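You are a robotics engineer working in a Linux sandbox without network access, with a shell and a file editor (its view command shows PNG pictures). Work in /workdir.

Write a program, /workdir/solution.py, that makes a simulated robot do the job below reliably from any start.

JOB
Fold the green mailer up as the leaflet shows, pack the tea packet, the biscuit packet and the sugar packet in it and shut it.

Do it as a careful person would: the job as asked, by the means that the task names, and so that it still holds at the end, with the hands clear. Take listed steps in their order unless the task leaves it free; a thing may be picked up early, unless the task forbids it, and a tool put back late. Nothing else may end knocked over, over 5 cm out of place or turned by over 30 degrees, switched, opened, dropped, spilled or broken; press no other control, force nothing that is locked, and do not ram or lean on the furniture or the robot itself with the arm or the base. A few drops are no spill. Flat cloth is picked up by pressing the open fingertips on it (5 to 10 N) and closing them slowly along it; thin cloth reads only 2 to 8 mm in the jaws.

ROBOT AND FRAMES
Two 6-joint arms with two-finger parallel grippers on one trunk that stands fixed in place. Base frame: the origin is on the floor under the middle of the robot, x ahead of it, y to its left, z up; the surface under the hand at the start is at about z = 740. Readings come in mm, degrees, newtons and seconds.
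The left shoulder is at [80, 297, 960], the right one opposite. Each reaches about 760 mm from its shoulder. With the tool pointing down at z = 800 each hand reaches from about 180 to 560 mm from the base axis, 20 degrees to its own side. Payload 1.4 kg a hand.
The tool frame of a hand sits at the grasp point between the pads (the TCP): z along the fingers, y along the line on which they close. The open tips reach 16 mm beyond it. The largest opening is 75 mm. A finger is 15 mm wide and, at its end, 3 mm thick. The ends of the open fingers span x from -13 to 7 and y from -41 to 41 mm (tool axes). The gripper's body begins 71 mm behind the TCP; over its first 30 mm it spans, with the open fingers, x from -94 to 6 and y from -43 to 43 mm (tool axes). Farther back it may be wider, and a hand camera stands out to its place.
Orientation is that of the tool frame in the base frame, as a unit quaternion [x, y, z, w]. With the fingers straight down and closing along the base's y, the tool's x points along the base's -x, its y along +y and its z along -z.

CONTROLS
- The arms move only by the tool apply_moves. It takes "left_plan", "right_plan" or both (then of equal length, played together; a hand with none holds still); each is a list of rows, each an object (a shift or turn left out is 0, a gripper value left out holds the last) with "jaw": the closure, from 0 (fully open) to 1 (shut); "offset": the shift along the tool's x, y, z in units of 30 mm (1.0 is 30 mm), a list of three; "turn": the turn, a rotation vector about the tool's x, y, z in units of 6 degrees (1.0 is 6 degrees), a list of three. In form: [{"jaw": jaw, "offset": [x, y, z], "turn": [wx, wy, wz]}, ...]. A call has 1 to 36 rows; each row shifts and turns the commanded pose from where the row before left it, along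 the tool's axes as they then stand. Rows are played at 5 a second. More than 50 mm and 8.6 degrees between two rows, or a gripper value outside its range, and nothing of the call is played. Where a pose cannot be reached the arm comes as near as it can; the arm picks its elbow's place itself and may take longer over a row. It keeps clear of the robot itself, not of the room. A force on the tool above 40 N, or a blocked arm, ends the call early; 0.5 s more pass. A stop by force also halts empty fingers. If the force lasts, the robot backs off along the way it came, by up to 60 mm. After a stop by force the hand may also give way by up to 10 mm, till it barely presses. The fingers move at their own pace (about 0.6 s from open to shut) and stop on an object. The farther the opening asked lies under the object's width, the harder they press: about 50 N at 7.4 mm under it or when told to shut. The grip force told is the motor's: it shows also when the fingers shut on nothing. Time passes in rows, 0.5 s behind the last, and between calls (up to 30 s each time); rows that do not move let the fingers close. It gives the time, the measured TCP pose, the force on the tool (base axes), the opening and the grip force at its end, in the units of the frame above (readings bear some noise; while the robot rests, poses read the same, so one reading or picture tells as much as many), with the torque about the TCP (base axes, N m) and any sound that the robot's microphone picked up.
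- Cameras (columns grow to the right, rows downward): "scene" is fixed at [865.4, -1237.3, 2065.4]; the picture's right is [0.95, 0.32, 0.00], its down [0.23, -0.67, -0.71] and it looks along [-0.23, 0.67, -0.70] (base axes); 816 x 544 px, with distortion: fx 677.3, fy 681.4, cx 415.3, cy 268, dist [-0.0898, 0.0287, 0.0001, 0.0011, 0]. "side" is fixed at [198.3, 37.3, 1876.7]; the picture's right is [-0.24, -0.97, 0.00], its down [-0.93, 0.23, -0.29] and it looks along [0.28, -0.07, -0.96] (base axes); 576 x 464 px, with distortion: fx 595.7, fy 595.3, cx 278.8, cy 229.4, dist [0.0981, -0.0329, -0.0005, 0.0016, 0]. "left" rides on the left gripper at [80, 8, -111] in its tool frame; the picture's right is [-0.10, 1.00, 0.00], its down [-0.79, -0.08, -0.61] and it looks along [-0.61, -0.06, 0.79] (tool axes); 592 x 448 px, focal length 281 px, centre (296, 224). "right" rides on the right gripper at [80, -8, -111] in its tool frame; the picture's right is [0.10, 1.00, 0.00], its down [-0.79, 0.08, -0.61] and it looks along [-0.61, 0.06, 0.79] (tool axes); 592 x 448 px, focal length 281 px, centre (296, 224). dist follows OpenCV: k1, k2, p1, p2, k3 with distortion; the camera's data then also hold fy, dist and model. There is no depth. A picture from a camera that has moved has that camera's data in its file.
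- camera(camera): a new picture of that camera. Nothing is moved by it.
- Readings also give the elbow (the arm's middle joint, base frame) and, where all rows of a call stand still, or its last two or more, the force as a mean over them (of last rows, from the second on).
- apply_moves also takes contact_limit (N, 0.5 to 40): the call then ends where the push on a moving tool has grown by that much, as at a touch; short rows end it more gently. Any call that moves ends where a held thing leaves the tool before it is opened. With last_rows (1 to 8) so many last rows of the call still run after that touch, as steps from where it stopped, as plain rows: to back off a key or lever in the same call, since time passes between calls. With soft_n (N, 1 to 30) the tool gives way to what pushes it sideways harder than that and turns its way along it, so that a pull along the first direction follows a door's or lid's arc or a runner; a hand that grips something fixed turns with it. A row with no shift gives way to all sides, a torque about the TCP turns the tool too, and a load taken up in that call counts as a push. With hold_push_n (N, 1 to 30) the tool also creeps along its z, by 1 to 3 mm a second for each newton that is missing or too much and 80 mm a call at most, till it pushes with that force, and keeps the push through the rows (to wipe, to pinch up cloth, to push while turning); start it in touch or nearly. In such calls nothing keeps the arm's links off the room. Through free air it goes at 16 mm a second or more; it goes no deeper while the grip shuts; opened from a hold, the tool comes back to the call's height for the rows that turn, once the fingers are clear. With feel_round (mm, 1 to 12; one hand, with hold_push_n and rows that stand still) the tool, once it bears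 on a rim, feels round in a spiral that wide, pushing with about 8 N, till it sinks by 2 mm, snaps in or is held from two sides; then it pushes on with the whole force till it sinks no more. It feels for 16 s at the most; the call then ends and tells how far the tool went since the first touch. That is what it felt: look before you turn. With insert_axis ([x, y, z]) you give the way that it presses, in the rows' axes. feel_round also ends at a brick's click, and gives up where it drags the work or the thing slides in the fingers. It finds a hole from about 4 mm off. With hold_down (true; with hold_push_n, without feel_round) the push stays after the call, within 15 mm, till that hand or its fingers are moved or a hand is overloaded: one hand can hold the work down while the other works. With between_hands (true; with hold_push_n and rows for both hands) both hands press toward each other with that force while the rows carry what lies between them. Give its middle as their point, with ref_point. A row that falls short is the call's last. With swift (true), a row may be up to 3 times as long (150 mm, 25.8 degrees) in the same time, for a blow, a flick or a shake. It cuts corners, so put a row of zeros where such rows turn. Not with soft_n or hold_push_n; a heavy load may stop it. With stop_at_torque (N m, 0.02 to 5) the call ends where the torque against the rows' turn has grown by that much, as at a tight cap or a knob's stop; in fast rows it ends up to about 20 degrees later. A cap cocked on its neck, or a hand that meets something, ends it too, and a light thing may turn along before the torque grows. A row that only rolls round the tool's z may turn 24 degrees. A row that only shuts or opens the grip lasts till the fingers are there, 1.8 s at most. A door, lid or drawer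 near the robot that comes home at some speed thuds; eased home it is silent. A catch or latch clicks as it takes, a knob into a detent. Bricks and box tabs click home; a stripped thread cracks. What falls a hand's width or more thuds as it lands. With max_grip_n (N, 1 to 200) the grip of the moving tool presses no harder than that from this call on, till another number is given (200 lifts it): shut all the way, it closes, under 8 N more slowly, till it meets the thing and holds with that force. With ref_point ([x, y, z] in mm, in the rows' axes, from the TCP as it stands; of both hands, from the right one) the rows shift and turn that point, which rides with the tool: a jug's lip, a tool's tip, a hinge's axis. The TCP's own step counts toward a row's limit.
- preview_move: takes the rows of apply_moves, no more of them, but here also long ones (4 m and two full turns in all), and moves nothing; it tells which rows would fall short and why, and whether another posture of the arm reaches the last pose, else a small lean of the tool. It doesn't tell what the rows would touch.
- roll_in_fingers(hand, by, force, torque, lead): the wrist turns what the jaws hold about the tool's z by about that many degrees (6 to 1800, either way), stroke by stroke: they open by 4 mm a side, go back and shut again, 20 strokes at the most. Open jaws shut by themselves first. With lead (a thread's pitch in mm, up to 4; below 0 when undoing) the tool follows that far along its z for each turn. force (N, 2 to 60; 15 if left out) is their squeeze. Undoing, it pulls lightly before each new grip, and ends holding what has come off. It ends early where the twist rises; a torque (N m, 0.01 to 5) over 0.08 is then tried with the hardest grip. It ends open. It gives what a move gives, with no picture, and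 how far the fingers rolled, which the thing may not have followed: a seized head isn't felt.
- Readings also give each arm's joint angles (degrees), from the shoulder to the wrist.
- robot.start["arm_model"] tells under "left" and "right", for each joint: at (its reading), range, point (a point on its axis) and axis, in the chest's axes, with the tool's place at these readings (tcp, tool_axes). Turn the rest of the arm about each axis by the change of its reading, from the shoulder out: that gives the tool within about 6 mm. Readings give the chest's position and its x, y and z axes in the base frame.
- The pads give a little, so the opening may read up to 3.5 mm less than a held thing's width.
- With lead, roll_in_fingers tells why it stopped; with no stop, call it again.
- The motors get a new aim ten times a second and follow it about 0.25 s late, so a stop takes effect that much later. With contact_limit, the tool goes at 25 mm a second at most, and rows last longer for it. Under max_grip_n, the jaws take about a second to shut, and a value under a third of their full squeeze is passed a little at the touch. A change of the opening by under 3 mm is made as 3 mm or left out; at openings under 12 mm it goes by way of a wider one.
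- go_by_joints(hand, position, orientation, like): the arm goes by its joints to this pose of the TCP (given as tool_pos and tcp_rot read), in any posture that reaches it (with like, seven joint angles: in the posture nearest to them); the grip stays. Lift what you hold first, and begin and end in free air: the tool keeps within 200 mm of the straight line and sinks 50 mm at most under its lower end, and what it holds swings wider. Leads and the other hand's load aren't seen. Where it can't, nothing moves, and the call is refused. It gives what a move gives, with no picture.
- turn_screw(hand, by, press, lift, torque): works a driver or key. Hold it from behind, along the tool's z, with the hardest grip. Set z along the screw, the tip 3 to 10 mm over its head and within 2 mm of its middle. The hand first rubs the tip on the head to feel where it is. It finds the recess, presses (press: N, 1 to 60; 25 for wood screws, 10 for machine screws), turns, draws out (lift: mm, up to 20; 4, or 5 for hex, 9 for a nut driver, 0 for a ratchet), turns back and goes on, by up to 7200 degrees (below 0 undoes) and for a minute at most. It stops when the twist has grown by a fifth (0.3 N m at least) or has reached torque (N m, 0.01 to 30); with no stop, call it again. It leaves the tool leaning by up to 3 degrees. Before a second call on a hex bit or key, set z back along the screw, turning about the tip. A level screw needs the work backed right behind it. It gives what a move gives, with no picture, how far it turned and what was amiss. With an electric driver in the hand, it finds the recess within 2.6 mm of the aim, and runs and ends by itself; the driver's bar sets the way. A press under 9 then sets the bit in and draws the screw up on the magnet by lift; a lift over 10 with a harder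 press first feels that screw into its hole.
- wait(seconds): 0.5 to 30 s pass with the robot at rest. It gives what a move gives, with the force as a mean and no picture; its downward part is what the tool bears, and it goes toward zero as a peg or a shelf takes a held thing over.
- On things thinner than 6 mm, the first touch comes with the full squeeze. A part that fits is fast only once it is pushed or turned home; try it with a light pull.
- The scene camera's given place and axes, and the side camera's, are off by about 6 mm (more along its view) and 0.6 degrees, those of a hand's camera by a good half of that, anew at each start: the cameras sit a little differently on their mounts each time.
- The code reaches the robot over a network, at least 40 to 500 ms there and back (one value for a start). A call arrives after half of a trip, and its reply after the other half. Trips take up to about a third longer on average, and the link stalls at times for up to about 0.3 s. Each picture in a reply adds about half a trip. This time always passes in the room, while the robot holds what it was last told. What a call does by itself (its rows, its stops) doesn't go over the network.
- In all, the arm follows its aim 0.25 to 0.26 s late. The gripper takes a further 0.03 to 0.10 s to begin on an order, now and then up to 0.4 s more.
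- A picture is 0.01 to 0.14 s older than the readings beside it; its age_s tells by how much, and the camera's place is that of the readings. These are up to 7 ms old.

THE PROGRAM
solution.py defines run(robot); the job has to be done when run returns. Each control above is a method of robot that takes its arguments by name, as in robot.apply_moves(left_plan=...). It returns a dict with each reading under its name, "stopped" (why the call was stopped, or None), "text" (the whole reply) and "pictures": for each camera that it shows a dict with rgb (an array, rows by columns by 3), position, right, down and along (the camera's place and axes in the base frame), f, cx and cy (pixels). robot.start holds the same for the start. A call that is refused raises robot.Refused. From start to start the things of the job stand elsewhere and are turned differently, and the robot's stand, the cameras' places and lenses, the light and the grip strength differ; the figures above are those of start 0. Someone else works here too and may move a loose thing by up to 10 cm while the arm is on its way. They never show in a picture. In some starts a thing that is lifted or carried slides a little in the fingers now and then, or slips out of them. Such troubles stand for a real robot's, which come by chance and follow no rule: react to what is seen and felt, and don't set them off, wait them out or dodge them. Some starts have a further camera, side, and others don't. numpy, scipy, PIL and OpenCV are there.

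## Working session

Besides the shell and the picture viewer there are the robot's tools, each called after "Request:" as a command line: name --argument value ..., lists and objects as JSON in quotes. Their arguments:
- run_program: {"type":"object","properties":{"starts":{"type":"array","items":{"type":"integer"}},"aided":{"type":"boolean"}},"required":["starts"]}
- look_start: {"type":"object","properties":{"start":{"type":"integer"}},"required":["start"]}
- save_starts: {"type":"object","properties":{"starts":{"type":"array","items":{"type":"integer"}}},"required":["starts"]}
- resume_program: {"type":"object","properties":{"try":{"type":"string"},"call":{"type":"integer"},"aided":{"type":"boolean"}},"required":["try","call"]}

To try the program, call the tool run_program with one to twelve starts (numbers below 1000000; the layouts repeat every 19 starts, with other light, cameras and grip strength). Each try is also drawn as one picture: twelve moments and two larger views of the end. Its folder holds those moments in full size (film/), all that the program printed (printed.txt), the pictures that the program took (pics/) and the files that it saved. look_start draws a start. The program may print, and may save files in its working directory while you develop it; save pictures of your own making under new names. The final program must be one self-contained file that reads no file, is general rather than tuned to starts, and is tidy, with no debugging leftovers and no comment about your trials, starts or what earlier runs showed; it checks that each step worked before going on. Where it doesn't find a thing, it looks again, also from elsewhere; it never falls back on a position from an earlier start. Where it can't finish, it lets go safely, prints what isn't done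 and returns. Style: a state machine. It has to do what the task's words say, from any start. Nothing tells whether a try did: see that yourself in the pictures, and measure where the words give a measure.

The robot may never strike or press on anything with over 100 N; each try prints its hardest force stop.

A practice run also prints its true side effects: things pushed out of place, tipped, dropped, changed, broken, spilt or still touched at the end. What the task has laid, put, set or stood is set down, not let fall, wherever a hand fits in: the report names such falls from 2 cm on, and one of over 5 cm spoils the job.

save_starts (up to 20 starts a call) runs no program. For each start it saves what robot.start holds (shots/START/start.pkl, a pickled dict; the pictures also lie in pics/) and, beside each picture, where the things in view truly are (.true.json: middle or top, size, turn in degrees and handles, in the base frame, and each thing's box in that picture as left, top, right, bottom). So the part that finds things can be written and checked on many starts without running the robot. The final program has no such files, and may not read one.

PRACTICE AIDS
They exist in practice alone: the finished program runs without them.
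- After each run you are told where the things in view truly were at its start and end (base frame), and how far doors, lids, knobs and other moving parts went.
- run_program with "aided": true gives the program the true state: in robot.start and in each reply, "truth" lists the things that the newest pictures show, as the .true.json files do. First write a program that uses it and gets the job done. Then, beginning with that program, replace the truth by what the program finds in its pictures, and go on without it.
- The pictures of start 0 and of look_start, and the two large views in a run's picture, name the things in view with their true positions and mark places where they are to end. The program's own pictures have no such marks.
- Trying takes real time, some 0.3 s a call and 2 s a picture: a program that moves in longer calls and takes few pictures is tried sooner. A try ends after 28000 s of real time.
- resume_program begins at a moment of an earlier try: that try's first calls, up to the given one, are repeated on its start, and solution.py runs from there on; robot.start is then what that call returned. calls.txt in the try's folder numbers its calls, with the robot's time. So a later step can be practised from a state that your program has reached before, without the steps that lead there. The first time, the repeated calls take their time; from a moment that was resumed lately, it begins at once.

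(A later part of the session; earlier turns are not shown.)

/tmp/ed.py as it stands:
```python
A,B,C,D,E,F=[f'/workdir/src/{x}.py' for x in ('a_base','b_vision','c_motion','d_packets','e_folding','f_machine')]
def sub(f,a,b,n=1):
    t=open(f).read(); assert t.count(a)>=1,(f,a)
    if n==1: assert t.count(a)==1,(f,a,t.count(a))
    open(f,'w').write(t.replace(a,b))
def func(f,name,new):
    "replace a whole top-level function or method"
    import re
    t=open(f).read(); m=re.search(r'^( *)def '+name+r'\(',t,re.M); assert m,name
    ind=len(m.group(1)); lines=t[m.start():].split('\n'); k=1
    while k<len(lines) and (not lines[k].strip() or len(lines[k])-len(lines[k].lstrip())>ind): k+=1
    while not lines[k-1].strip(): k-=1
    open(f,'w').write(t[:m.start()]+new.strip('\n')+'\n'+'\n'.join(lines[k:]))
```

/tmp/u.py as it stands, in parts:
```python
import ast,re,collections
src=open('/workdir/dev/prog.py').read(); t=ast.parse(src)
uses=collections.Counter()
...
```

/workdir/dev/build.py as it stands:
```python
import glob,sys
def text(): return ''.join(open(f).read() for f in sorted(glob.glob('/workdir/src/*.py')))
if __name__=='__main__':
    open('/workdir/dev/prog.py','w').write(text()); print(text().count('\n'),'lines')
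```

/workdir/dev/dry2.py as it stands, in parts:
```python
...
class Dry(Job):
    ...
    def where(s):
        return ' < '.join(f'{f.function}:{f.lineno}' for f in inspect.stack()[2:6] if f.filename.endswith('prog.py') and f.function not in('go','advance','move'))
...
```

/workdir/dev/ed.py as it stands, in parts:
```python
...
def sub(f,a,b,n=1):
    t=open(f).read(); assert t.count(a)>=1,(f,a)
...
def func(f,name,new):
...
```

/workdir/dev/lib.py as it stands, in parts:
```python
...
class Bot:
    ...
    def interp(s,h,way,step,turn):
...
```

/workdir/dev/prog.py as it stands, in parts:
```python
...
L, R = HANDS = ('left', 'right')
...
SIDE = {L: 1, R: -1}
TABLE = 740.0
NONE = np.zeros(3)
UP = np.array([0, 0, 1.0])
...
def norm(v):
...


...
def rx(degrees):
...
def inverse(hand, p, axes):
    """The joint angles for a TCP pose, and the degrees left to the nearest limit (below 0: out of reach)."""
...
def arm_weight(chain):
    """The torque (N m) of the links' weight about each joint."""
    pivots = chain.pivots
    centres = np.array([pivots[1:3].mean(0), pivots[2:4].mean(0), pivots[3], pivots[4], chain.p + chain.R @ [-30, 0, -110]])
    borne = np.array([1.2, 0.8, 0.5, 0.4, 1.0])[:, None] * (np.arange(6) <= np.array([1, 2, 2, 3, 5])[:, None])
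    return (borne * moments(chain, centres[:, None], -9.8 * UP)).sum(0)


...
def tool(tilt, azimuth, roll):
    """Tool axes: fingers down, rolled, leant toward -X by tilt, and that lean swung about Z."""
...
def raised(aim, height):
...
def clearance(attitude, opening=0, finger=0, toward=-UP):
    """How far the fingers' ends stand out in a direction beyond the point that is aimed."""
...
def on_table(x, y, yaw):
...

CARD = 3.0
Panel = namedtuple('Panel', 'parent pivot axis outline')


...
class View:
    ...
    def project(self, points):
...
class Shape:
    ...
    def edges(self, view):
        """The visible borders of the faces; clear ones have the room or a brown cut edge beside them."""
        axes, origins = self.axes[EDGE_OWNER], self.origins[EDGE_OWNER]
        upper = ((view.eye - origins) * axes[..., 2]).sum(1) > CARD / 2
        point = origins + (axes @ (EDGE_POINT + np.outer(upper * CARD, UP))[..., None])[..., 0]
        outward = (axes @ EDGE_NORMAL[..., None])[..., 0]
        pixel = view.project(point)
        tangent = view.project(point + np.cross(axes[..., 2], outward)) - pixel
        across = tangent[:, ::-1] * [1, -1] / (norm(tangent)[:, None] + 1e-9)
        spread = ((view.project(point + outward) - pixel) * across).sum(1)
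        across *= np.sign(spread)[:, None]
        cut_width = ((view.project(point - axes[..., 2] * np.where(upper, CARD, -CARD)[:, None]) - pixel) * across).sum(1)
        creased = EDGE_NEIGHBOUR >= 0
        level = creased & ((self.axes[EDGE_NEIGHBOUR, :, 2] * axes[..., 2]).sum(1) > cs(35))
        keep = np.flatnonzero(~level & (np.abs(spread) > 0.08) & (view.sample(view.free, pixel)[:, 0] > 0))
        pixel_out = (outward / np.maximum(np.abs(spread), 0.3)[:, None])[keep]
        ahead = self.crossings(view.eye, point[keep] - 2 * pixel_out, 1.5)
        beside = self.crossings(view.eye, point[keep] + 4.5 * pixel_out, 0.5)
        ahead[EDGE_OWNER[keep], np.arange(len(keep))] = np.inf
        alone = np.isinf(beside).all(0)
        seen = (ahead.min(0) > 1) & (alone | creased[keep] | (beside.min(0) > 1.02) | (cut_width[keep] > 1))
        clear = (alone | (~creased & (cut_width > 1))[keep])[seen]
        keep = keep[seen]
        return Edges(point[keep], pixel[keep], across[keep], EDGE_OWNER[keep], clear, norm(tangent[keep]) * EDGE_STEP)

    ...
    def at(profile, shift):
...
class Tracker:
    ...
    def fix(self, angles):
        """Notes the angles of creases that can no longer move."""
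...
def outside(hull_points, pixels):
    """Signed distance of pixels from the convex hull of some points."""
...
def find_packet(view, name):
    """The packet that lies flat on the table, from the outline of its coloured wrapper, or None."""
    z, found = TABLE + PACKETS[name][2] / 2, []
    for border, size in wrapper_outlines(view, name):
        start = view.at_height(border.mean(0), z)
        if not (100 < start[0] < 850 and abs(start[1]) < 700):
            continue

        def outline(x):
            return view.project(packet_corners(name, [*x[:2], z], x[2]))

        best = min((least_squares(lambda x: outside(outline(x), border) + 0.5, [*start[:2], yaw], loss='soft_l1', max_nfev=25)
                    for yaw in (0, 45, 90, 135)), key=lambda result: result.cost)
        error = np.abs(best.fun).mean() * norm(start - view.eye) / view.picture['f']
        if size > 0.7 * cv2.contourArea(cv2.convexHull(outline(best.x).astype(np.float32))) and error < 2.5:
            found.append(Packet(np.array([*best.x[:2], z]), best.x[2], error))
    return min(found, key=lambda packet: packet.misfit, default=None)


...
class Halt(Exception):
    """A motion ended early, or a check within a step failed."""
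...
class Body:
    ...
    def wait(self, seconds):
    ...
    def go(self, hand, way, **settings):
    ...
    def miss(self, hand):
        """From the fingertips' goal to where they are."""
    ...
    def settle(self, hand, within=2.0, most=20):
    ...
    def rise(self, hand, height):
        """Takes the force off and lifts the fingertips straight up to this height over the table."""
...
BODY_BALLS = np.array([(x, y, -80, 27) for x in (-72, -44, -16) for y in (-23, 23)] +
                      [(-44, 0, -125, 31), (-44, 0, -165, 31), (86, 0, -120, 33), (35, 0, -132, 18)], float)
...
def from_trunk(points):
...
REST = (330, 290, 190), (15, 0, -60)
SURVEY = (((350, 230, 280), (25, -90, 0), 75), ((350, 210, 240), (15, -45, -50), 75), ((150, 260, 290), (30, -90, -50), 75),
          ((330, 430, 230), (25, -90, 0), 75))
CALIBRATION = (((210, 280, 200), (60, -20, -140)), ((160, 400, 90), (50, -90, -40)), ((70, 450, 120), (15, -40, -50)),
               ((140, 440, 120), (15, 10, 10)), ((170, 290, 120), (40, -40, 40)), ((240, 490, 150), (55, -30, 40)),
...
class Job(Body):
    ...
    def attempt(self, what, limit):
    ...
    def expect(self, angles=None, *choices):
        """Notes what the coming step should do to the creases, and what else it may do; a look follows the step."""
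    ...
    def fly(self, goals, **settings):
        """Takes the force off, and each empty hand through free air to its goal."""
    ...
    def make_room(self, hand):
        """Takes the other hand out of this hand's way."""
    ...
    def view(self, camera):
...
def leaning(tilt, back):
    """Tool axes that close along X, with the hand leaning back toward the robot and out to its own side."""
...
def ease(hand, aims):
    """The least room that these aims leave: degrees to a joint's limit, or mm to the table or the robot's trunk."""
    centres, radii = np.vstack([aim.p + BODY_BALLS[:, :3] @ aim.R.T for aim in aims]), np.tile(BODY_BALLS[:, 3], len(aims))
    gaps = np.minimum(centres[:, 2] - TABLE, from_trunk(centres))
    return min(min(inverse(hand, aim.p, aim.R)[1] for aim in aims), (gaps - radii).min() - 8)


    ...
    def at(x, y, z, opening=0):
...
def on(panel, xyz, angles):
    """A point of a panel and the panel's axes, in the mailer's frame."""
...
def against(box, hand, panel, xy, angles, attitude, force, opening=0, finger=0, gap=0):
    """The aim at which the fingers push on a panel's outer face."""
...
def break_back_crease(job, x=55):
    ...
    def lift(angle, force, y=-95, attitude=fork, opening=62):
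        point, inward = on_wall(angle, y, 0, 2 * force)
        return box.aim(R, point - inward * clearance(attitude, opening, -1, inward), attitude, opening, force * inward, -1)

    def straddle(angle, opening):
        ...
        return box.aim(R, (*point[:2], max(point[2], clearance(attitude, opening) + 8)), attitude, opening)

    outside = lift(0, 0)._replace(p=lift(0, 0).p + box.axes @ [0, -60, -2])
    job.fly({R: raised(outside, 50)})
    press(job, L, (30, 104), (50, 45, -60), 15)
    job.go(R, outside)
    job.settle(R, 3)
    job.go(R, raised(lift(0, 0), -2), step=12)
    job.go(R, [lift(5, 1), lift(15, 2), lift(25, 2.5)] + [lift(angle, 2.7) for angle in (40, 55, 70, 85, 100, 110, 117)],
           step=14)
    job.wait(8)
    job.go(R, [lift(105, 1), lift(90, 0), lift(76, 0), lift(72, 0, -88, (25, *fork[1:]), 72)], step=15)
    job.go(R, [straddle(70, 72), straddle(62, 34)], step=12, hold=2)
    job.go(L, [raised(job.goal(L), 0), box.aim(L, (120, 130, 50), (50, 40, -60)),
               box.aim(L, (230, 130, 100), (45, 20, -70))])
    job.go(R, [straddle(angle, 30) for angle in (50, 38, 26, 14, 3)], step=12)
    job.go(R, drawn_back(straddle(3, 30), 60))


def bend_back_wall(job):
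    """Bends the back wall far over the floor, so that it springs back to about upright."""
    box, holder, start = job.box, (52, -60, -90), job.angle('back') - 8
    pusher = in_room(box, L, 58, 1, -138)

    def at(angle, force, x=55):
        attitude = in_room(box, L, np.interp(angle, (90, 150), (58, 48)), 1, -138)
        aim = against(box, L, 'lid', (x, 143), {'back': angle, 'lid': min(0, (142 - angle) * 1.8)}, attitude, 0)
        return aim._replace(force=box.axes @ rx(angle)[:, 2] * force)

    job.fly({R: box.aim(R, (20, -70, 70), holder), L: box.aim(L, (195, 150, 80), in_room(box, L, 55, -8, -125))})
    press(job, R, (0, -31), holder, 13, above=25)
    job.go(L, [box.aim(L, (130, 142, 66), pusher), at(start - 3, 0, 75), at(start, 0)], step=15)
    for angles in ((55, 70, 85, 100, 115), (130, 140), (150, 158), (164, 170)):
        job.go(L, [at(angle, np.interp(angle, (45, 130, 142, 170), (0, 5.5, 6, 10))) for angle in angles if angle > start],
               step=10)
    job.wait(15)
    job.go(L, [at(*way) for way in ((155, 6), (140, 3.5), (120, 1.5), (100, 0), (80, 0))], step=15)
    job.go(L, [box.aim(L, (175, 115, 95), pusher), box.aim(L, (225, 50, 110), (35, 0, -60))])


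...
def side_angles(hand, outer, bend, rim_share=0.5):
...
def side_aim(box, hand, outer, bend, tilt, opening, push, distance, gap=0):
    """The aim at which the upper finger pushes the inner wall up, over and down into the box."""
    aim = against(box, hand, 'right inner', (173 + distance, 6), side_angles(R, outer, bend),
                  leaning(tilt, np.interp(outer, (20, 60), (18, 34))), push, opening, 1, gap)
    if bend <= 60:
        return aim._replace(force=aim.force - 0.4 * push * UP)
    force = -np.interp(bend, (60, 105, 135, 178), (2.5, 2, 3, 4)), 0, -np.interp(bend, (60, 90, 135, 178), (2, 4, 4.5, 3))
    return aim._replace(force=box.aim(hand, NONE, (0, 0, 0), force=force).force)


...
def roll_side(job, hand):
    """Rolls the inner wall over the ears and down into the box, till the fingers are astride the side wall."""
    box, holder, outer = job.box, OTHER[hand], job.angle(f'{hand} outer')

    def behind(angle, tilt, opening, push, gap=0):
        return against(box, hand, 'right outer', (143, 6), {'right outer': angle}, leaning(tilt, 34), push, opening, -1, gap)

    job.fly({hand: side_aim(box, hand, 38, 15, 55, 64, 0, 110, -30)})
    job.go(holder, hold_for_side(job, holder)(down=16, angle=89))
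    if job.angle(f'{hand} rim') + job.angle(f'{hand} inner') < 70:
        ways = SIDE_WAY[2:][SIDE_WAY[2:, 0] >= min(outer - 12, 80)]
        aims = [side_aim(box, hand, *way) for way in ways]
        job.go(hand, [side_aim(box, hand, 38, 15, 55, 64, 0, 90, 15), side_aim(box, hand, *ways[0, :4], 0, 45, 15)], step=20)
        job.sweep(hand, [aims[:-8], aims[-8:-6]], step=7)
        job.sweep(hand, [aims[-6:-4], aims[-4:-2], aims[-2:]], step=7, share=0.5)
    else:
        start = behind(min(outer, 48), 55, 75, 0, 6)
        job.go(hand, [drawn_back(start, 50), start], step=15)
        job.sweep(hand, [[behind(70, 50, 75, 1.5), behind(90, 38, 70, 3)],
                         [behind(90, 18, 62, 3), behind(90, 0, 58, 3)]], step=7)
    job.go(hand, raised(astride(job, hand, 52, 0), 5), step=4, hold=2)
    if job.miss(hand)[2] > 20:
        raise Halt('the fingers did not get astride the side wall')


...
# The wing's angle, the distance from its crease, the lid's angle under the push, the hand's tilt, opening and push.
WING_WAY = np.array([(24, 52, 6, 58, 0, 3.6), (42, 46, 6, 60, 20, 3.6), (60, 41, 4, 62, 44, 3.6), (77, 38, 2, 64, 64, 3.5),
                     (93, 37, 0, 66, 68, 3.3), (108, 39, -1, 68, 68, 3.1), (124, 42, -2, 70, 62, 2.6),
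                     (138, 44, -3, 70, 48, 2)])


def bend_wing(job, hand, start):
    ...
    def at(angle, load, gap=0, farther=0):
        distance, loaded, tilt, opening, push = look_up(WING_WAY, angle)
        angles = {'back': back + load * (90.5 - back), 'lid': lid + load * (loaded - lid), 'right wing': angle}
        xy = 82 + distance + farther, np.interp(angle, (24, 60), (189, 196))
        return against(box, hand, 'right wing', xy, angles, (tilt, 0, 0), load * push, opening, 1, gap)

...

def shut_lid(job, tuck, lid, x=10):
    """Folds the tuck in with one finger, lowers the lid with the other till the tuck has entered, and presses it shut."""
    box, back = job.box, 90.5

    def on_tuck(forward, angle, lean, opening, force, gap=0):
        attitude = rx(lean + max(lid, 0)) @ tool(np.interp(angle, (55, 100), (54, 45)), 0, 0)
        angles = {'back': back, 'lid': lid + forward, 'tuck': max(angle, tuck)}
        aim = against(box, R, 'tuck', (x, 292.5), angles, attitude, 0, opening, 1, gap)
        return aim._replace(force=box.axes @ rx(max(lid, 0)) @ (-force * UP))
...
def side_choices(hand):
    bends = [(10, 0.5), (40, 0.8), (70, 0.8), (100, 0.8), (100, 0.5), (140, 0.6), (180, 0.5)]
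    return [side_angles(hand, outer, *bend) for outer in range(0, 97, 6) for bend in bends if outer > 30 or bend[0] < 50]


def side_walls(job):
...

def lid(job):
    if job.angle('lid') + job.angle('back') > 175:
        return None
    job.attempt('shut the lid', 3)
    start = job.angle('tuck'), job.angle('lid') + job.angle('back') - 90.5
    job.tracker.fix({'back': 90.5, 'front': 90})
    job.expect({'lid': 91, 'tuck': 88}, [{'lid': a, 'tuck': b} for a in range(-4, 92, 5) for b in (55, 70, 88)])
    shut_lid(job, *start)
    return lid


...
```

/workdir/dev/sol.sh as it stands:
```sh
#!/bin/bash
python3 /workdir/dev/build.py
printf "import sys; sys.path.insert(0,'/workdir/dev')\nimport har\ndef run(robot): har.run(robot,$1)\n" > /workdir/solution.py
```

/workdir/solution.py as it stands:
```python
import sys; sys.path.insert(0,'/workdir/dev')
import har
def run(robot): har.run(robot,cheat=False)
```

```bash
cd /workdir; cat > /tmp/e4.py <<'E'
import sys; sys.path.insert(0,'/workdir/dev')
from ed import *
sub(A,"""    centres = np.array([pivots[1:3].mean(0), pivots[2:4].mean(0), pivots[3], pivots[4], chain.p + chain.R @ [-30, 0, -110]])
""","""    centres = np.array([pivots[1:3].mean(0), pivots[2:4].mean(0), *pivots[3:5], chain.p + chain.R @ [-30, 0, -110]])
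""")
sub(B,"""        cut_width = ((view.project(point - axes[..., 2] * np.where(upper, CARD, -CARD)[:, None]) - pixel) * across).sum(1)
""","""        far_side = point - axes[..., 2] * np.where(upper, CARD, -CARD)[:, None]
        cut_width = ((view.project(far_side) - pixel) * across).sum(1)
""")
sub(B,"""        best = min((least_squares(lambda x: outside(outline(x), border) + 0.5, [*start[:2], yaw], loss='soft_l1', max_nfev=25)
                    for yaw in (0, 45, 90, 135)), key=lambda result: result.cost)
""","""        best = min((least_squares(lambda x: outside(outline(x), border) + 0.5, [*start[:2], yaw], loss='soft_l1',
                                  max_nfev=25) for yaw in (0, 45, 90, 135)), key=lambda result: result.cost)
""")
sub(C,"""SURVEY = (((350, 230, 280), (25, -90, 0), 75), ((350, 210, 240), (15, -45, -50), 75), ((150, 260, 290), (30, -90, -50), 75),
          ((330, 430, 230), (25, -90, 0), 75))
""","""SURVEY = (((350, 230, 280), (25, -90, 0), 75), ((350, 210, 240), (15, -45, -50), 75),
          ((150, 260, 290), (30, -90, -50), 75), ((330, 430, 230), (25, -90, 0), 75))
""")
sub(D,"""    centres, radii = np.vstack([aim.p + BODY_BALLS[:, :3] @ aim.R.T for aim in aims]), np.tile(BODY_BALLS[:, 3], len(aims))
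    gaps = np.minimum(centres[:, 2] - TABLE, from_trunk(centres))
    return min(min(inverse(hand, aim.p, aim.R)[1] for aim in aims), (gaps - radii).min() - 8)
""","""    centres = np.vstack([aim.p + BODY_BALLS[:, :3] @ aim.R.T for aim in aims])
    gaps = np.minimum(centres[:, 2] - TABLE, from_trunk(centres)) - np.tile(BODY_BALLS[:, 3], len(aims))
    return min(min(inverse(hand, aim.p, aim.R)[1] for aim in aims), gaps.min() - 8)
""")
sub(E,"""        return box.aim(R, point - inward * clearance(attitude, opening, -1, inward), attitude, opening, force * inward, -1)
""","""        point = point - inward * clearance(attitude, opening, -1, inward)
        return box.aim(R, point, attitude, opening, force * inward, -1)
""")
sub(E,"""    job.go(R, [lift(5, 1), lift(15, 2), lift(25, 2.5)] + [lift(angle, 2.7) for angle in (40, 55, 70, 85, 100, 110, 117)],
           step=14)
""","""    job.go(R, [lift(5, 1), lift(15, 2), lift(25, 2.5)] +
           [lift(angle, 2.7) for angle in (40, 55, 70, 85, 100, 110, 117)], step=14)
""")
sub(E,"""        job.go(L, [at(angle, np.interp(angle, (45, 130, 142, 170), (0, 5.5, 6, 10))) for angle in angles if angle > start],
               step=10)
""","""        job.go(L, [at(angle, np.interp(angle, (45, 130, 142, 170), (0, 5.5, 6, 10)))
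                   for angle in angles if angle > start], step=10)
""")
sub(E,"""    force = -np.interp(bend, (60, 105, 135, 178), (2.5, 2, 3, 4)), 0, -np.interp(bend, (60, 90, 135, 178), (2, 4, 4.5, 3))
    return aim._replace(force=box.aim(hand, NONE, (0, 0, 0), force=force).force)
""","""    inward = np.interp(bend, (60, 105, 135, 178), (2.5, 2, 3, 4))
    down = np.interp(bend, (60, 90, 135, 178), (2, 4, 4.5, 3))
    return aim._replace(force=box.axes @ [SIDE[hand] * inward, 0, -down])
""")
sub(E,"""        return against(box, hand, 'right outer', (143, 6), {'right outer': angle}, leaning(tilt, 34), push, opening, -1, gap)
""","""        attitude = leaning(tilt, 34)
        return against(box, hand, 'right outer', (143, 6), {'right outer': angle}, attitude, push, opening, -1, gap)
""")
sub(E,"""        job.go(hand, [side_aim(box, hand, 38, 15, 55, 64, 0, 90, 15), side_aim(box, hand, *ways[0, :4], 0, 45, 15)], step=20)
""","""        job.go(hand, [side_aim(box, hand, 38, 15, 55, 64, 0, 90, 15), side_aim(box, hand, *ways[0, :4], 0, 45, 15)],
               step=20)
""")
sub(E,"""WING_WAY = np.array([(24, 52, 6, 58, 0, 3.6), (42, 46, 6, 60, 20, 3.6), (60, 41, 4, 62, 44, 3.6), (77, 38, 2, 64, 64, 3.5),
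                     (93, 37, 0, 66, 68, 3.3), (108, 39, -1, 68, 68, 3.1), (124, 42, -2, 70, 62, 2.6),
                     (138, 44, -3, 70, 48, 2)])
""","""WING_WAY = np.array([(24, 52, 6, 58, 0, 3.6), (42, 46, 6, 60, 20, 3.6), (60, 41, 4, 62, 44, 3.6),
                     (77, 38, 2, 64, 64, 3.5), (93, 37, 0, 66, 68, 3.3), (108, 39, -1, 68, 68, 3.1),
                     (124, 42, -2, 70, 62, 2.6), (138, 44, -3, 70, 48, 2)])
""")
sub(F,"""    return [side_angles(hand, outer, *bend) for outer in range(0, 97, 6) for bend in bends if outer > 30 or bend[0] < 50]
""","""    return [side_angles(hand, outer, *bend) for outer in range(0, 97, 6) for bend in bends
            if outer > 30 or bend[0] < 50]
""")
func(E,'shut_lid','''def lid_aim(box, lid, opening=None, lean=None, push=None):
    """The aim at which one finger pushes on the lid; unless told otherwise, the other holds the tuck folded."""
    angles = {'back': UPRIGHT, 'lid': lid, 'tuck': 111}
    point, axes = on('lid', (10, 214.5, 0), angles)
    span = point - on('tuck', (10, 292.5, 0), angles)[0]
    attitude = rx(lean or np.degrees(np.arctan2(span[2], span[1]))) @ tool(np.interp(lid, (8, 40), (45, 38)), 0, 0)
    opening = opening or norm(span) + 2
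    force = axes @ [0, -np.interp(lid, (25, 45, 65), (4.2, 2.5, 1)), np.interp(lid, (8, 22, 35), (0.5, 2, 1.3))]
    return box.aim(R, point - axes[:, 2] * clearance(attitude, opening, -1, axes[:, 2]), attitude, opening,
                   force if push is None else -push * UP, -1)


def lower_lid(job, tuck, lid):
    """Folds the tuck in with one finger and lowers the lid with the other, till the tuck has entered the box."""
    box = job.box

    def on_tuck(forward, angle, lean, opening, force, gap=0):
        attitude = rx(lean + max(lid, 0)) @ tool(np.interp(angle, (55, 100), (54, 45)), 0, 0)
        angles = {'back': UPRIGHT, 'lid': lid + forward, 'tuck': max(angle, tuck)}
        aim = against(box, R, 'tuck', (10, 292.5), angles, attitude, 0, opening, 1, gap)
        return aim._replace(force=box.axes @ rx(max(lid, 0)) @ (-force * UP))

    above = on_tuck(0, tuck, 8, 72, 0, 20)
    job.fly({R: above._replace(p=above.p + box.axes @ [110, 0, 0])})
    job.go(R, above, step=30, max_grip_n=10)
    job.settle(R, 3)
    job.go(R, on_tuck(0, tuck, 8, 72, 0))
    job.go(R, [on_tuck(5, tuck + 4, 6, 72, 1), on_tuck(10, tuck + 12, 3, 72, 2)], step=6)
    job.go(R, [on_tuck(12, max(76, tuck + 12), 0, 72, 2.6), on_tuck(10, 88, -4, 66, 3)], step=6)
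    job.go(R, on_tuck(8, 100, -8, 57, 3.2), step=6)
    job.go(R, lid_aim(box, lid + 8), step=5, hold=2)
    for angles in ((16, 24), (32, 40), (48, 56), (65,)):
        job.go(R, [lid_aim(box, max(angle, lid + 8)) for angle in angles], step=7, turn=4)
        if job.miss(R) @ box.axes @ rx(angles[-1])[:, 1] > 11.5:
            raise Halt('the lid does not come down')
    job.go(R, [lid_aim(box, 67, 50, 32, 1.5), lid_aim(box, 70, 60, 15, 2)], step=6)


def shut_lid(job, tuck, lid):
    """Gets the tuck into the box unless it is there already, and presses the lid down till its creases have set."""
    job.make_room(R)
    if lid < 62:
        lower_lid(job, tuck, lid)
    else:
        job.fly({R: raised(lid_aim(job.box, lid, 70, 12), 35)})
    job.go(R, [lid_aim(job.box, max(angle, lid), 70, 12, push)
               for angle, push in ((76, 2), (83, 3), (90, 4), (90, 10))], step=6)
    job.wait(30)
    job.rise(R, 150)
''')
sub(E,"back + load * (90.5 - back)","back + load * (UPRIGHT - back)")
sub(A,"CARD = 3.0\n","CARD = 3.0\nUPRIGHT = 90.5  # the back wall's angle where it leans on the side walls\n")
func(F,'lid','''def lid(job):
    start = job.angle('lid') + job.angle('back') - UPRIGHT
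    if start > 87:
        return None
    job.attempt('shut the lid', 3)
    job.tracker.fix({'back': UPRIGHT, 'front': 90})
    job.expect({'lid': 91, 'tuck': 88}, [{'lid': a, 'tuck': b} for a in range(-4, 92, 5) for b in (55, 70, 88)])
    shut_lid(job, job.angle('tuck'), start)
    return lid
''')
E
python3 /tmp/e4.py; python3 dev/build.py; python3 /tmp/u.py; grep -n "STATE" runs/095_start72/log.txt | tail -5; python3 - <<'E'
import sys; sys.path.insert(0,'/workdir/dev')
import prog as P, prog_095 as Q, numpy as np
box=P.on_table(410,10,-93)
for h in P.HANDS:
    for w in P.SIDE_WAY: assert np.allclose(P.side_aim(box,h,*w).force,Q.side_aim(Q.on_table(410,10,-93),h,*w).force)
print('ok')
E
```

```text
2018 lines
unused def run
427:STATE wings call 515 t 1092 clock 23:11:39
430:STATE tuck call 518 t 1097 clock 23:11:47
441:STATE tuck call 531 t 1146 clock 23:13:30
444:STATE lid call 534 t 1151 clock 23:13:40
461:STATE lid call 551 t 1218 clock 23:15:52
ok
```

```bash
cd /workdir; cat >> dev/har.py <<'E'
def lidfail(j):
    n=[0]; low=P.lower_lid; aim=P.lid_aim
    def fake_aim(box,lid,*a):
        if n[0]==1 and lid==48 : raise Halt('fake 1')
        return aim(box,lid,*a)
    def fake(job,t,l):
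        n[0]+=1; low(job,t,l)
        if n[0]==2: raise Halt('fake 2')
    P.lower_lid=fake; P.lid_aim=fake_aim
E
dev/sol.sh "cheat=False,resume=('095_start72',534),prep=har.lidfail,film=('lower_lid','shut_lid','back_off'),cams=('scene',)"
```

```text
2018 lines
```

Request:
resume_program --try "095_start72" --call 534 --aided true

```text
start 72: the program ran to its end; ended at 1299 s after 89 calls; force stops 0; side effects: none; picture: runs/096_start72/film.png
truly, at the start (base frame, mm): green mailer middle [378.0, 95.0, 741.0], turned -77.0 degrees; tea packet middle [565.0, 512.0, 748.0], turned 54.0 degrees; green mailer inside top [382.0, 96.0, 743.0], turned -77.0 degrees; biscuit packet middle [580.0, 391.0, 748.0], turned 90.0 degrees; sugar packet middle [323.0, -192.0, 748.0], turned -120.0 degrees; green mailer right front ear middle [313.0, -40.0, 741.0], turned to -0.0 degrees (shut 90.0, open 0.0); green mailer front wall middle [285.0, 73.0, 741.0], turned to 0.0 degrees (shut 90.0, open 0.0); green mailer right outer wall middle [408.0, -32.0, 741.0], turned to -0.0 degrees (shut 90.0, open 0.0); green mailer right wall top middle [417.0, -70.0, 741.0], turned to 0.0 degrees (shut 90.0, open 0.0); green mailer left front ear middle [260.0, 187.0, 741.0], turned to -0.0 degrees (shut 90.0, open 0.0); green mailer right inner wall middle [425.0, -109.0, 741.0], turned to 0.0 degrees (shut 90.0, open 0.0); green mailer right back ear middle [496.0, 3.0, 741.0], turned to 0.0 degrees (shut 90.0, open 0.0); green mailer left outer wall middle [349.0, 222.0, 741.0], turned to -0.0 degrees (shut 90.0, open 0.0); green mailer back wall middle [471.0, 117.0, 741.0], turned to -0.0 degrees (shut 90.0, open 0.0); green mailer left wall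 top middle [340.0, 260.0, 741.0], turned to 0.0 degrees (shut 90.0, open 0.0); green mailer left back ear middle [443.0, 230.0, 741.0], turned to 0.0 degrees (shut 90.0, open 0.0)
truly, at the end (base frame, mm): green mailer middle [428.0, -3.0, 741.0], turned -91.0 degrees; tea packet middle [429.0, 1.0, 751.0], turned -5.0 degrees; biscuit packet middle [431.0, 3.0, 768.0], turned 177.0 degrees; sugar packet middle [429.0, -5.0, 784.0], turned -177.0 degrees; green mailer right wall top middle [427.0, -93.0, 815.0], turned to 90.2 degrees (shut 90.0, open 0.0); green mailer left wall top middle [430.0, 87.0, 815.0], turned to 89.3 degrees (shut 90.0, open 0.0); green mailer right front ear middle [394.0, -93.0, 777.0], turned to 89.5 degrees (shut 90.0, open 0.0); green mailer left front ear middle [397.0, 88.0, 777.0], turned to 89.5 degrees (shut 90.0, open 0.0); green mailer right outer wall middle [427.0, -97.0, 778.0], turned to 89.6 degrees (shut 90.0, open 0.0); green mailer right lid wing middle [429.0, -83.0, 785.0], turned to 94.8 degrees (shut 90.0, open 0.0); green mailer right inner wall middle [427.0, -90.0, 779.0], turned to 89.2 degrees (shut 90.0, open 0.0); green mailer left outer wall middle [430.0, 90.0, 778.0], turned to 89.6 degrees (shut 90.0, open 0.0); green mailer left lid wing middle [432.0, 75.0, 785.0], turned to 96.9 degrees (shut 90.0, open 0.0); green mailer left inner wall middle [430.0, 83.0, 779.0], turned to 90.1 degrees (shut 90.0, open 0.0); green mailer right back ear middle [459.0, -94.0, 776.0], turned to 89.5 degrees (shut 90.0, open 0.0); green mailer left back ear middle [462.0, 86.0, 776.0], turned to 89.5 degrees (shut 90.0, open 0.0)
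truly, parts that move: green mailer right front ear turns from 90 (shut) to 0 (open) degrees: -0 at the start, -27.9 to 148.6 on the way, 89.5 at the end; green mailer front wall turns from 90 (shut) to 0 (open) degrees: 0 at the start, 0 to 146.9 on the way, 89.4 at the end; green mailer right outer wall turns from 90 (shut) to 0 (open) degrees: -0 at the start, -0.4 to 90.3 on the way, 89.6 at the end; green mailer right wall top turns from 90 (shut) to 0 (open) degrees: 0 at the start, -0.1 to 99.5 on the way, 90.2 at the end; green mailer left front ear turns from 90 (shut) to 0 (open) degrees: -0 at the start, -27.9 to 149.3 on the way, 89.5 at the end; green mailer right inner wall turns from 90 (shut) to 0 (open) degrees: 0 at the start, 0 to 109.7 on the way, 89.2 at the end; green mailer right back ear turns from 90 (shut) to 0 (open) degrees: 0 at the start, -25.9 to 157.8 on the way, 89.5 at the end; green mailer left outer wall turns from 90 (shut) to 0 (open) degrees: -0 at the start, -0.4 to 90.4 on the way, 89.6 at the end
```

```bash
cd /workdir; sed -E 's/<[a-z_]+:[0-9]+//' runs/096_start72/log.txt | cut -c1-210
```

```text
STATE lid call 534 t 1152 clock 00:06:09
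   535 make_room:1017  l at[323 -138 189] e[-1 -5 -1] F[-2 -2 -2] w0.0 g42 | 
   537 lower_lid:1724  r at[122 67 240] e[2 -2 -4] F[-1 -4 -2] w72.0 g0 | 
   539 lower_lid:1725  r at[7 69 242] e[-3 0 -2] F[1 -5 -1] w72.0 g0 | 
   542 lower_lid:1727  r at[10 59 226] e[0 1 -1] F[-1 5 2] w72.0 g0 | tuck=53
   544 lower_lid:1728  r at[11 28 204] e[1 0 -4] F[-1 4 2] w72.0 g0 | back=91 lid=13 tuck=66
   546 lower_lid:1729  r at[12 13 178] e[2 -9 -6] F[1 -5 1] w66.0 g0 | tuck=89
   548 lower_lid:1730  r at[11 12 169] e[1 -10 -5] F[2 -6 1] w56.3 g0 | tuck=100
   550 lower_lid:1731  r at[12 16 157] e[2 -7 -5] F[0 -3 3] w49.6 g1 | lid=16 tuck=114
   552 lower_lid:1733  r at[10 -5 143] e[0 -7 -7] F[0 2 4] w49.7 g1 | lid=32
   554 lower_lid:1733  r at[10 -21 123] e[0 -5 -8] F[-1 2 2] w49.7 g2 | lid=48
lid: fake 1
   558 grip:874  r at[11 -22 122] e[0 -1 0] F[1 -1 1] w74.7 g1 | lid=44 tuck=105
   561 back_off:1991  r at[56 -40 175] e[2 -1 0] F[-2 2 0] w74.7 g0 | lid=25 tuck=68 box(415,-5,741,-91,0) tea(416,0,751,-4,0) biscuit(417,2,768,177,0) sugar(416,-7,784,-177,0)
   563 rise:885  r at[54 -38 173] e[0 1 -2] F[0 -1 1] w74.7 g0 | 
   565 grip:874  l at[324 -135 190] e[0 1 0] F[1 1 1] w0.0 g42 | 
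STATE lid call 567 t 1192 clock 00:07:25
   568 views_from:1024  l at[185 -100 200] e[1 2 0] F[1 2 0] w0.0 g42 r at[197 -100 198] e[1 -1 -2] F[0 0 -2] w0.0 g39 | tuck=66 box(416,-7,741,-91,0) tea(416,-2,751,-5,0) biscuit(418,0,768,177,0) sugar(416,-9,
  LOOK 0.9s 570 conf 0.91 box (416.0, -7.0, 741.0, -91.0, 0) err [-3.5  0.1] -0.2 | fron?=90 back?=91 lid?=25 tuck=66 Loute=90 Lrim=90 Linne=90 LFear=90 LBear?=90 Lwing=97 Route=90 Rrim=90 Rinne=89 RFear=90 RBe
   571 make_room:1017  l at[333 -132 190] e[-1 -2 0] F[-2 -3 -1] w0.0 g42 | 
   573 lower_lid:1724  r at[120 -8 222] e[0 1 -2] F[0 -3 -1] w71.9 g0 | 
   575 lower_lid:1725  r at[8 -10 223] e[-2 -1 0] F[3 -4 -1] w71.9 g0 | 
   577 lower_lid:1727  r at[10 -7 203] e[0 1 -1] F[0 0 1] w71.9 g0 | tuck=68
   579 lower_lid:1728  r at[12 -25 168] e[2 -2 -4] F[0 -1 2] w71.9 g0 | lid=32 tuck=88
   581 lower_lid:1729  r at[15 -26 149] e[5 -5 -10] F[1 -4 2] w66.0 g0 | lid=34 tuck=96
   583 lower_lid:1730  r at[13 -22 141] e[3 -6 -9] F[2 -5 2] w57.2 g1 | lid=38 tuck=100
   585 lower_lid:1731  r at[11 -18 132] e[1 -8 -6] F[3 -4 2] w49.5 g1 | lid=44 tuck=104 box(421,-6,741,-91,0) tea(421,-2,751,-4,0) biscuit(423,0,768,177,0) sugar(421,-9,784,-177,0)
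   587 lower_lid:1733  r at[11 -18 133] e[1 -8 -6] F[3 -4 3] w49.5 g1 | 
   589 lower_lid:1733  r at[9 -20 125] e[-1 -3 -5] F[-1 2 1] w49.4 g1 | lid=50 box(425,-5,741,-91,0) tea(425,-1,751,-5,0) biscuit(427,1,768,177,0) sugar(425,-7,784,-177,0)
   591 lower_lid:1733  r at[5 -26 116] e[-5 3 8] F[1 -1 6] w49.6 g1 | lid=55 tuck=106 box(428,-3,741,-91,0) tea(428,1,751,-5,0) biscuit(430,3,768,177,0) sugar(428,-5,784,-177,0)
   593 lower_lid:1733  r at[3 -29 103] e[-7 5 9] F[0 0 3] w49.5 g1 | lid=63 box(430,-2,741,-91,0) tea(430,3,751,-4,0) biscuit(432,5,768,177,0) sugar(430,-4,784,-177,0)
   595 lower_lid:1736  r at[9 -40 103] e[-1 7 4] F[1 -1 3] w60.5 g0 | lid=69 tuck=104 tea(429,1,751,-5,0) biscuit(431,3,768,177,0)
lid: fake 2
   599 grip:874  r at[9 -40 103] e[0 0 0] F[0 0 0] w75.0 g0 | 
   602 back_off:1991  r at[55 -58 154] e[3 -2 -2] F[-1 3 1] w75.0 g0 | 
   604 rise:885  r at[54 -57 154] e[2 -1 -2] F[-2 1 1] w75.0 g0 | 
   606 grip:874  l at[334 -130 190] e[0 1 -1] F[1 2 1] w0.0 g42 | 
STATE lid call 608 t 1242 clock 00:09:20
   609 views_from:1024  l at[196 -95 199] e[1 2 -1] F[1 2 1] w0.0 g43 r at[186 -90 198] e[1 -2 -2] F[-1 0 -2] w0.0 g42 | 
  LOOK 1.1s 611 conf 0.84 box (429.0, -3.0, 741.0, -91.0, 0) err [-3.7 -0.6] -0.4 | fron?=89 back?=91 lid?=69 tuck=104(-12) Loute=90 Lrim=89 Linne=90 LFear=90 LBear?=90 Lwing=97 Route=90 Rrim=90 Rinne=89 RFear=
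   612 make_room:1017  l at[329 -145 189] e[-1 -2 -1] F[-2 -3 0] w0.0 g42 | 
   614 shut_lid:1745  r at[11 -53 133] e[1 -1 -2] F[3 -2 0] w70.0 g0 | 
   616 shut_lid:1746  r at[6 -50 73] e[-4 8 1] F[0 1 9] w70.2 g2 | lid=91 tuck=88 box(428,-3,741,-91,0)
   618 wait 30 w0.0,70.1 | 
   619 rise:885  r at[11 -59 150] e[1 0 0] F[-1 0 -1] w70.0 g0 | 
STATE lid call 620 t 1293 clock 00:10:34
   621 views_from:1024  l at[191 -107 200] e[0 3 0] F[1 3 1] w0.0 g42 r at[190 -103 197] e[1 -3 -3] F[0 -1 -1] w0.0 g42 | 
  LOOK 1.0s 623 conf 0.88 box (428.0, -3.0, 741.0, -91.0, 0) err [-2.8 -0.4] -0.4 | fron?=89 back?=91 lid?=91 tuck?=88 Loute=90 Lrim=89 Linne=90 LFear=90 LBear=90 Lwing=97 Route=90 Rrim=90 Rinne=89 RFear=90 RBe
END 623 t 1298 00:10:42 {'find the flat mailer': 1, 'put the biscuit packet aside': 1, 'put the sugar packet aside': 1, 'move the blank into place': 2, 'measure the arms against the blank': 1, 'lift a corner of
```

```bash
cd /workdir; dev/sol.sh "cheat=False"; cp dev/prog.py dev/prog_097.py
```

```text
2018 lines
```

Request:
run_program --starts '[79,80,86,88,90,92,93,94,87,96,100,101]' --aided true

```text
start 79: the program ran to its end; ended at 1228 s after 582 calls; force stops 0; side effects: none; picture: runs/097_start79/film.png
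truly, at the start (base frame, mm): green mailer middle [398.0, 26.0, 741.0], turned -58.0 degrees; tea packet middle [364.0, 323.0, 748.0], turned 176.0 degrees; green mailer inside top [402.0, 28.0, 743.0], turned -58.0 degrees; biscuit packet middle [507.0, 347.0, 748.0], turned 55.0 degrees; sugar packet middle [345.0, -200.0, 748.0], turned 128.0 degrees; green mailer left wall top middle [308.0, 170.0, 741.0], turned to 0.0 degrees (shut 90.0, open 0.0); green mailer left inner wall middle [287.0, 203.0, 741.0], turned to 0.0 degrees (shut 90.0, open 0.0); green mailer left outer wall middle [329.0, 136.0, 741.0], turned to -0.0 degrees (shut 90.0, open 0.0); green mailer left back ear middle [416.0, 175.0, 741.0], turned to 0.0 degrees (shut 90.0, open 0.0); green mailer front wall middle [318.0, -24.0, 741.0], turned to 0.0 degrees (shut 90.0, open 0.0); green mailer left front ear middle [257.0, 75.0, 741.0], turned to -0.0 degrees (shut 90.0, open 0.0); green mailer left lid wing middle [500.0, 220.0, 741.0], turned to 0.0 degrees (shut 90.0, open 0.0); green mailer right front ear middle [380.0, -122.0, 741.0], turned to -0.0 degrees (shut 90.0, open 0.0); green mailer back wall middle [479.0, 77.0, 741.0], turned to -0.0 degrees (shut 90.0, open 0.0); green mailer lid middle [559.0, 127.0, 741.0], turned to -0.0 degrees (shut 90.0, open 0.0); green mailer right outer wall middle [467.0, -84.0, 741.0], turned to -0.0 degrees (shut 90.0, open 0.0)
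truly, at the end (base frame, mm): green mailer middle [426.0, 9.0, 741.0], turned -92.0 degrees; green mailer inside top [430.0, 9.0, 743.0], turned -92.0 degrees; biscuit packet middle [428.0, 15.0, 768.0], turned -5.0 degrees; sugar packet middle [427.0, 7.0, 784.0], turned -179.0 degrees; green mailer left wall top middle [429.0, 99.0, 815.0], turned to 89.0 degrees (shut 90.0, open 0.0); green mailer right wall top middle [423.0, -81.0, 814.0], turned to 90.7 degrees (shut 90.0, open 0.0); green mailer left front ear middle [396.0, 100.0, 777.0], turned to 89.5 degrees (shut 90.0, open 0.0); green mailer right front ear middle [390.0, -80.0, 777.0], turned to 89.5 degrees (shut 90.0, open 0.0); green mailer left outer wall middle [429.0, 103.0, 778.0], turned to 89.6 degrees (shut 90.0, open 0.0); green mailer left lid wing middle [430.0, 88.0, 785.0], turned to 96.9 degrees (shut 90.0, open 0.0); green mailer left inner wall middle [428.0, 96.0, 779.0], turned to 90.4 degrees (shut 90.0, open 0.0); green mailer right outer wall middle [423.0, -84.0, 778.0], turned to 89.6 degrees (shut 90.0, open 0.0); green mailer right inner wall middle [423.0, -77.0, 778.0], turned to 88.7 degrees (shut 90.0, open 0.0); green mailer right lid wing middle [425.0, -69.0, 785.0], turned to 97.3 degrees (shut 90.0, open 0.0); green mailer left back ear middle [460.0, 98.0, 776.0], turned to 89.5 degrees (shut 90.0, open 0.0); green mailer right back ear middle [455.0, -82.0, 776.0], turned to 89.5 degrees (shut 90.0, open 0.0)
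truly, parts that move: green mailer left wall top turns from 90 (shut) to 0 (open) degrees: 0 at the start, -0.1 to 97.5 on the way, 89 at the end; green mailer left inner wall turns from 90 (shut) to 0 (open) degrees: 0 at the start, -0.1 to 110.1 on the way, 90.4 at the end; green mailer left outer wall turns from 90 (shut) to 0 (open) degrees: -0 at the start, -0.4 to 90.4 on the way, 89.6 at the end; green mailer left back ear turns from 90 (shut) to 0 (open) degrees: 0 at the start, -25.5 to 155.9 on the way, 89.5 at the end; green mailer front wall turns from 90 (shut) to 0 (open) degrees: 0 at the start, 0 to 150.4 on the way, 89.4 at the end; green mailer left front ear turns from 90 (shut) to 0 (open) degrees: -0 at the start, -41.8 to 142.9 on the way, 89.5 at the end; green mailer left lid wing turns from 90 (shut) to 0 (open) degrees: 0 at the start, 0 to 167.2 on the way, 96.9 at the end; green mailer right front ear turns from 90 (shut) to 0 (open) degrees: -0 at the start, -42.1 to 148.1 on the way, 89.5 at the end

start 80: the program ran to its end; ended at 1158 s after 548 calls; force stops 0; side effects: none; picture: runs/097_start80/film.png
truly, at the start (base frame, mm): green mailer middle [470.0, 54.0, 741.0], turned -46.0 degrees; tea packet middle [378.0, 434.0, 748.0], turned 65.0 degrees; green mailer inside top [473.0, 57.0, 743.0], turned -46.0 degrees; biscuit packet middle [427.0, 309.0, 748.0], turned 179.0 degrees; sugar packet middle [381.0, -351.0, 748.0], turned -48.0 degrees; green mailer front wall middle [402.0, -12.0, 741.0], turned to 0.0 degrees (shut 90.0, open 0.0); green mailer left front ear middle [322.0, 72.0, 741.0], turned to -0.0 degrees (shut 90.0, open 0.0); green mailer right front ear middle [483.0, -95.0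, 741.0], turned to -0.0 degrees (shut 90.0, open 0.0); green mailer left outer wall middle [380.0, 147.0, 741.0], turned to -0.0 degrees (shut 90.0, open 0.0); green mailer right outer wall middle [561.0, -39.0, 741.0], turned to -0.0 degrees (shut 90.0, open 0.0); green mailer left wall top middle [352.0, 176.0, 741.0], turned to 0.0 degrees (shut 90.0, open 0.0); green mailer right wall top middle [588.0, -68.0, 741.0], turned to 0.0 degrees (shut 90.0, open 0.0); green mailer left inner wall middle [325.0, 204.0, 741.0], turned to 0.0 degrees (shut 90.0, open 0.0); green mailer back wall middle [539.0, 120.0, 741.0], turned to -0.0 degrees (shut 90.0, open 0.0); green mailer right inner wall middle [616.0, -96.0, 741.0], turned to 0.0 degrees (shut 90.0, open 0.0); green mailer left back ear middle [457.0, 203.0, 741.0], turned to 0.0 degrees (shut 90.0, open 0.0)
truly, at the end (base frame, mm): green mailer middle [426.0, 18.0, 741.0], turned -91.0 degrees; green mailer inside top [430.0, 18.0, 743.0], turned -91.0 degrees; biscuit packet middle [428.0, 22.0, 768.0], turned 176.0 degrees; sugar packet middle [428.0, 15.0, 784.0], turned 2.0 degrees; green mailer left wall top middle [428.0, 108.0, 815.0], turned to 89.8 degrees (shut 90.0, open 0.0); green mailer right wall top middle [424.0, -72.0, 815.0], turned to 90.0 degrees (shut 90.0, open 0.0); green mailer left front ear middle [395.0, 109.0, 777.0], turned to 89.5 degrees (shut 90.0, open 0.0); green mailer right front ear middle [391.0, -72.0, 777.0], turned to 89.5 degrees (shut 90.0, open 0.0); green mailer left outer wall middle [428.0, 111.0, 778.0], turned to 89.6 degrees (shut 90.0, open 0.0); green mailer left lid wing middle [430.0, 96.0, 785.0], turned to 96.8 degrees (shut 90.0, open 0.0); green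 mailer left inner wall middle [428.0, 104.0, 779.0], turned to 89.6 degrees (shut 90.0, open 0.0); green mailer right outer wall middle [424.0, -76.0, 778.0], turned to 89.6 degrees (shut 90.0, open 0.0); green mailer right inner wall middle [424.0, -69.0, 779.0], turned to 89.4 degrees (shut 90.0, open 0.0); green mailer right lid wing middle [426.0, -61.0, 785.0], turned to 97.5 degrees (shut 90.0, open 0.0); green mailer left back ear middle [460.0, 107.0, 776.0], turned to 89.5 degrees (shut 90.0, open 0.0); green mailer right back ear middle [456.0, -73.0, 776.0], turned to 89.5 degrees (shut 90.0, open 0.0)
truly, parts that move: green mailer front wall turns from 90 (shut) to 0 (open) degrees: 0 at the start, 0 to 152.8 on the way, 89.4 at the end; green mailer left front ear turns from 90 (shut) to 0 (open) degrees: -0 at the start, -50.7 to 152.6 on the way, 89.5 at the end; green mailer right front ear turns from 90 (shut) to 0 (open) degrees: -0 at the start, -48.6 to 151 on the way, 89.5 at the end; green mailer left outer wall turns from 90 (shut) to 0 (open) degrees: -0 at the start, -0.4 to 90.4 on the way, 89.6 at the end; green mailer right outer wall turns from 90 (shut) to 0 (open) degrees: -0 at the start, -0.4 to 90.3 on the way, 89.6 at the end; green mailer left wall top turns from 90 (shut) to 0 (open) degrees: 0 at the start, 0 to 98.7 on the way, 89.8 at the end; green mailer right wall top turns from 90 (shut) to 0 (open) degrees: 0 at the start, 0 to 99.5 on the way, 90 at the end; green mailer left inner wall turns from 90 (shut) to 0 (open) degrees: 0 at the start, 0 to 109.7 on the way, 89.6 at the end

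start 86: the program ran to its end; ended at 1211 s after 581 calls; force stops 0; side effects: none; picture: runs/097_start86/film.png
truly, at the start (base frame, mm): green mailer middle [376.0, -75.0, 741.0], turned -40.0 degrees; tea packet middle [237.0, 230.0, 748.0], turned 124.0 degrees; green mailer inside top [378.0, -72.0, 743.0], turned -40.0 degrees; biscuit packet middle [297.0, 354.0, 748.0], turned -77.0 degrees; sugar packet middle [269.0, -333.0, 748.0], turned -129.0 degrees; green mailer left back ear middle [348.0, 72.0, 741.0], turned to 0.0 degrees (shut 90.0, open 0.0); green mailer left front ear middle [226.0, -72.0, 741.0], turned to -0.0 degrees (shut 90.0, open 0.0); green mailer left lid wing middle [415.0, 140.0, 741.0], turned to 0.0 degrees (shut 90.0, open 0.0); green mailer left inner wall middle [216.0, 60.0, 741.0], turned to 0.0 degrees (shut 90.0, open 0.0); green mailer left wall top middle [246.0, 35.0, 741.0], turned to 0.0 degrees (shut 90.0, open 0.0); green mailer front wall middle [314.0, -148.0, 741.0], turned to 0.0 degrees (shut 90.0, open 0.0); green mailer left outer wall middle [276.0, 9.0, 741.0], turned to -0.0 degrees (shut 90.0, open 0.0); green mailer back wall middle [437.0, -2.0, 741.0], turned to -0.0 degrees (shut 90.0, open 0.0); green mailer lid middle [498.0, 69.0, 741.0], turned to -0.0 degrees (shut 90.0, open 0.0); green mailer right front ear middle [403.0, -222.0, 741.0], turned to -0.0 degrees (shut 90.0, open 0.0); green mailer right outer wall middle [475.0, -159.0, 741.0], turned to -0.0 degrees (shut 90.0, open 0.0)
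truly, at the end (base frame, mm): green mailer middle [430.0, 5.0, 741.0], turned -92.0 degrees; tea packet middle [434.0, 10.0, 751.0], turned -5.0 degrees; green mailer inside top [434.0, 5.0, 743.0], turned -92.0 degrees; biscuit packet middle [435.0, 12.0, 768.0], turned -4.0 degrees; sugar packet middle [435.0, 3.0, 784.0], turned 179.0 degrees; green mailer left wall top middle [434.0, 95.0, 815.0], turned to 89.7 degrees (shut 90.0, open 0.0); green mailer right wall top middle [427.0, -85.0, 814.0], turned to 90.5 degrees (shut 90.0, open 0.0); green mailer left front ear middle [401.0, 96.0, 777.0], turned to 89.5 degrees (shut 90.0, open 0.0); green mailer right front ear middle [394.0, -84.0, 777.0], turned to 89.5 degrees (shut 90.0, open 0.0); green mailer left outer wall middle [434.0, 98.0, 778.0], turned to 89.6 degrees (shut 90.0, open 0.0); green mailer left lid wing middle [435.0, 83.0, 785.0], turned to 97.1 degrees (shut 90.0, open 0.0); green mailer right outer wall middle [427.0, -89.0, 778.0], turned to 89.6 degrees (shut 90.0, open 0.0); green mailer left inner wall middle [434.0, 91.0, 779.0], turned to 89.8 degrees (shut 90.0, open 0.0); green mailer right inner wall middle [427.0, -82.0, 778.0], turned to 89.0 degrees (shut 90.0, open 0.0); green mailer right lid wing middle [429.0, -74.0, 785.0], turned to 97.1 degrees (shut 90.0, open 0.0); green mailer left back ear middle [466.0, 93.0, 776.0], turned to 89.5 degrees (shut 90.0, open 0.0)
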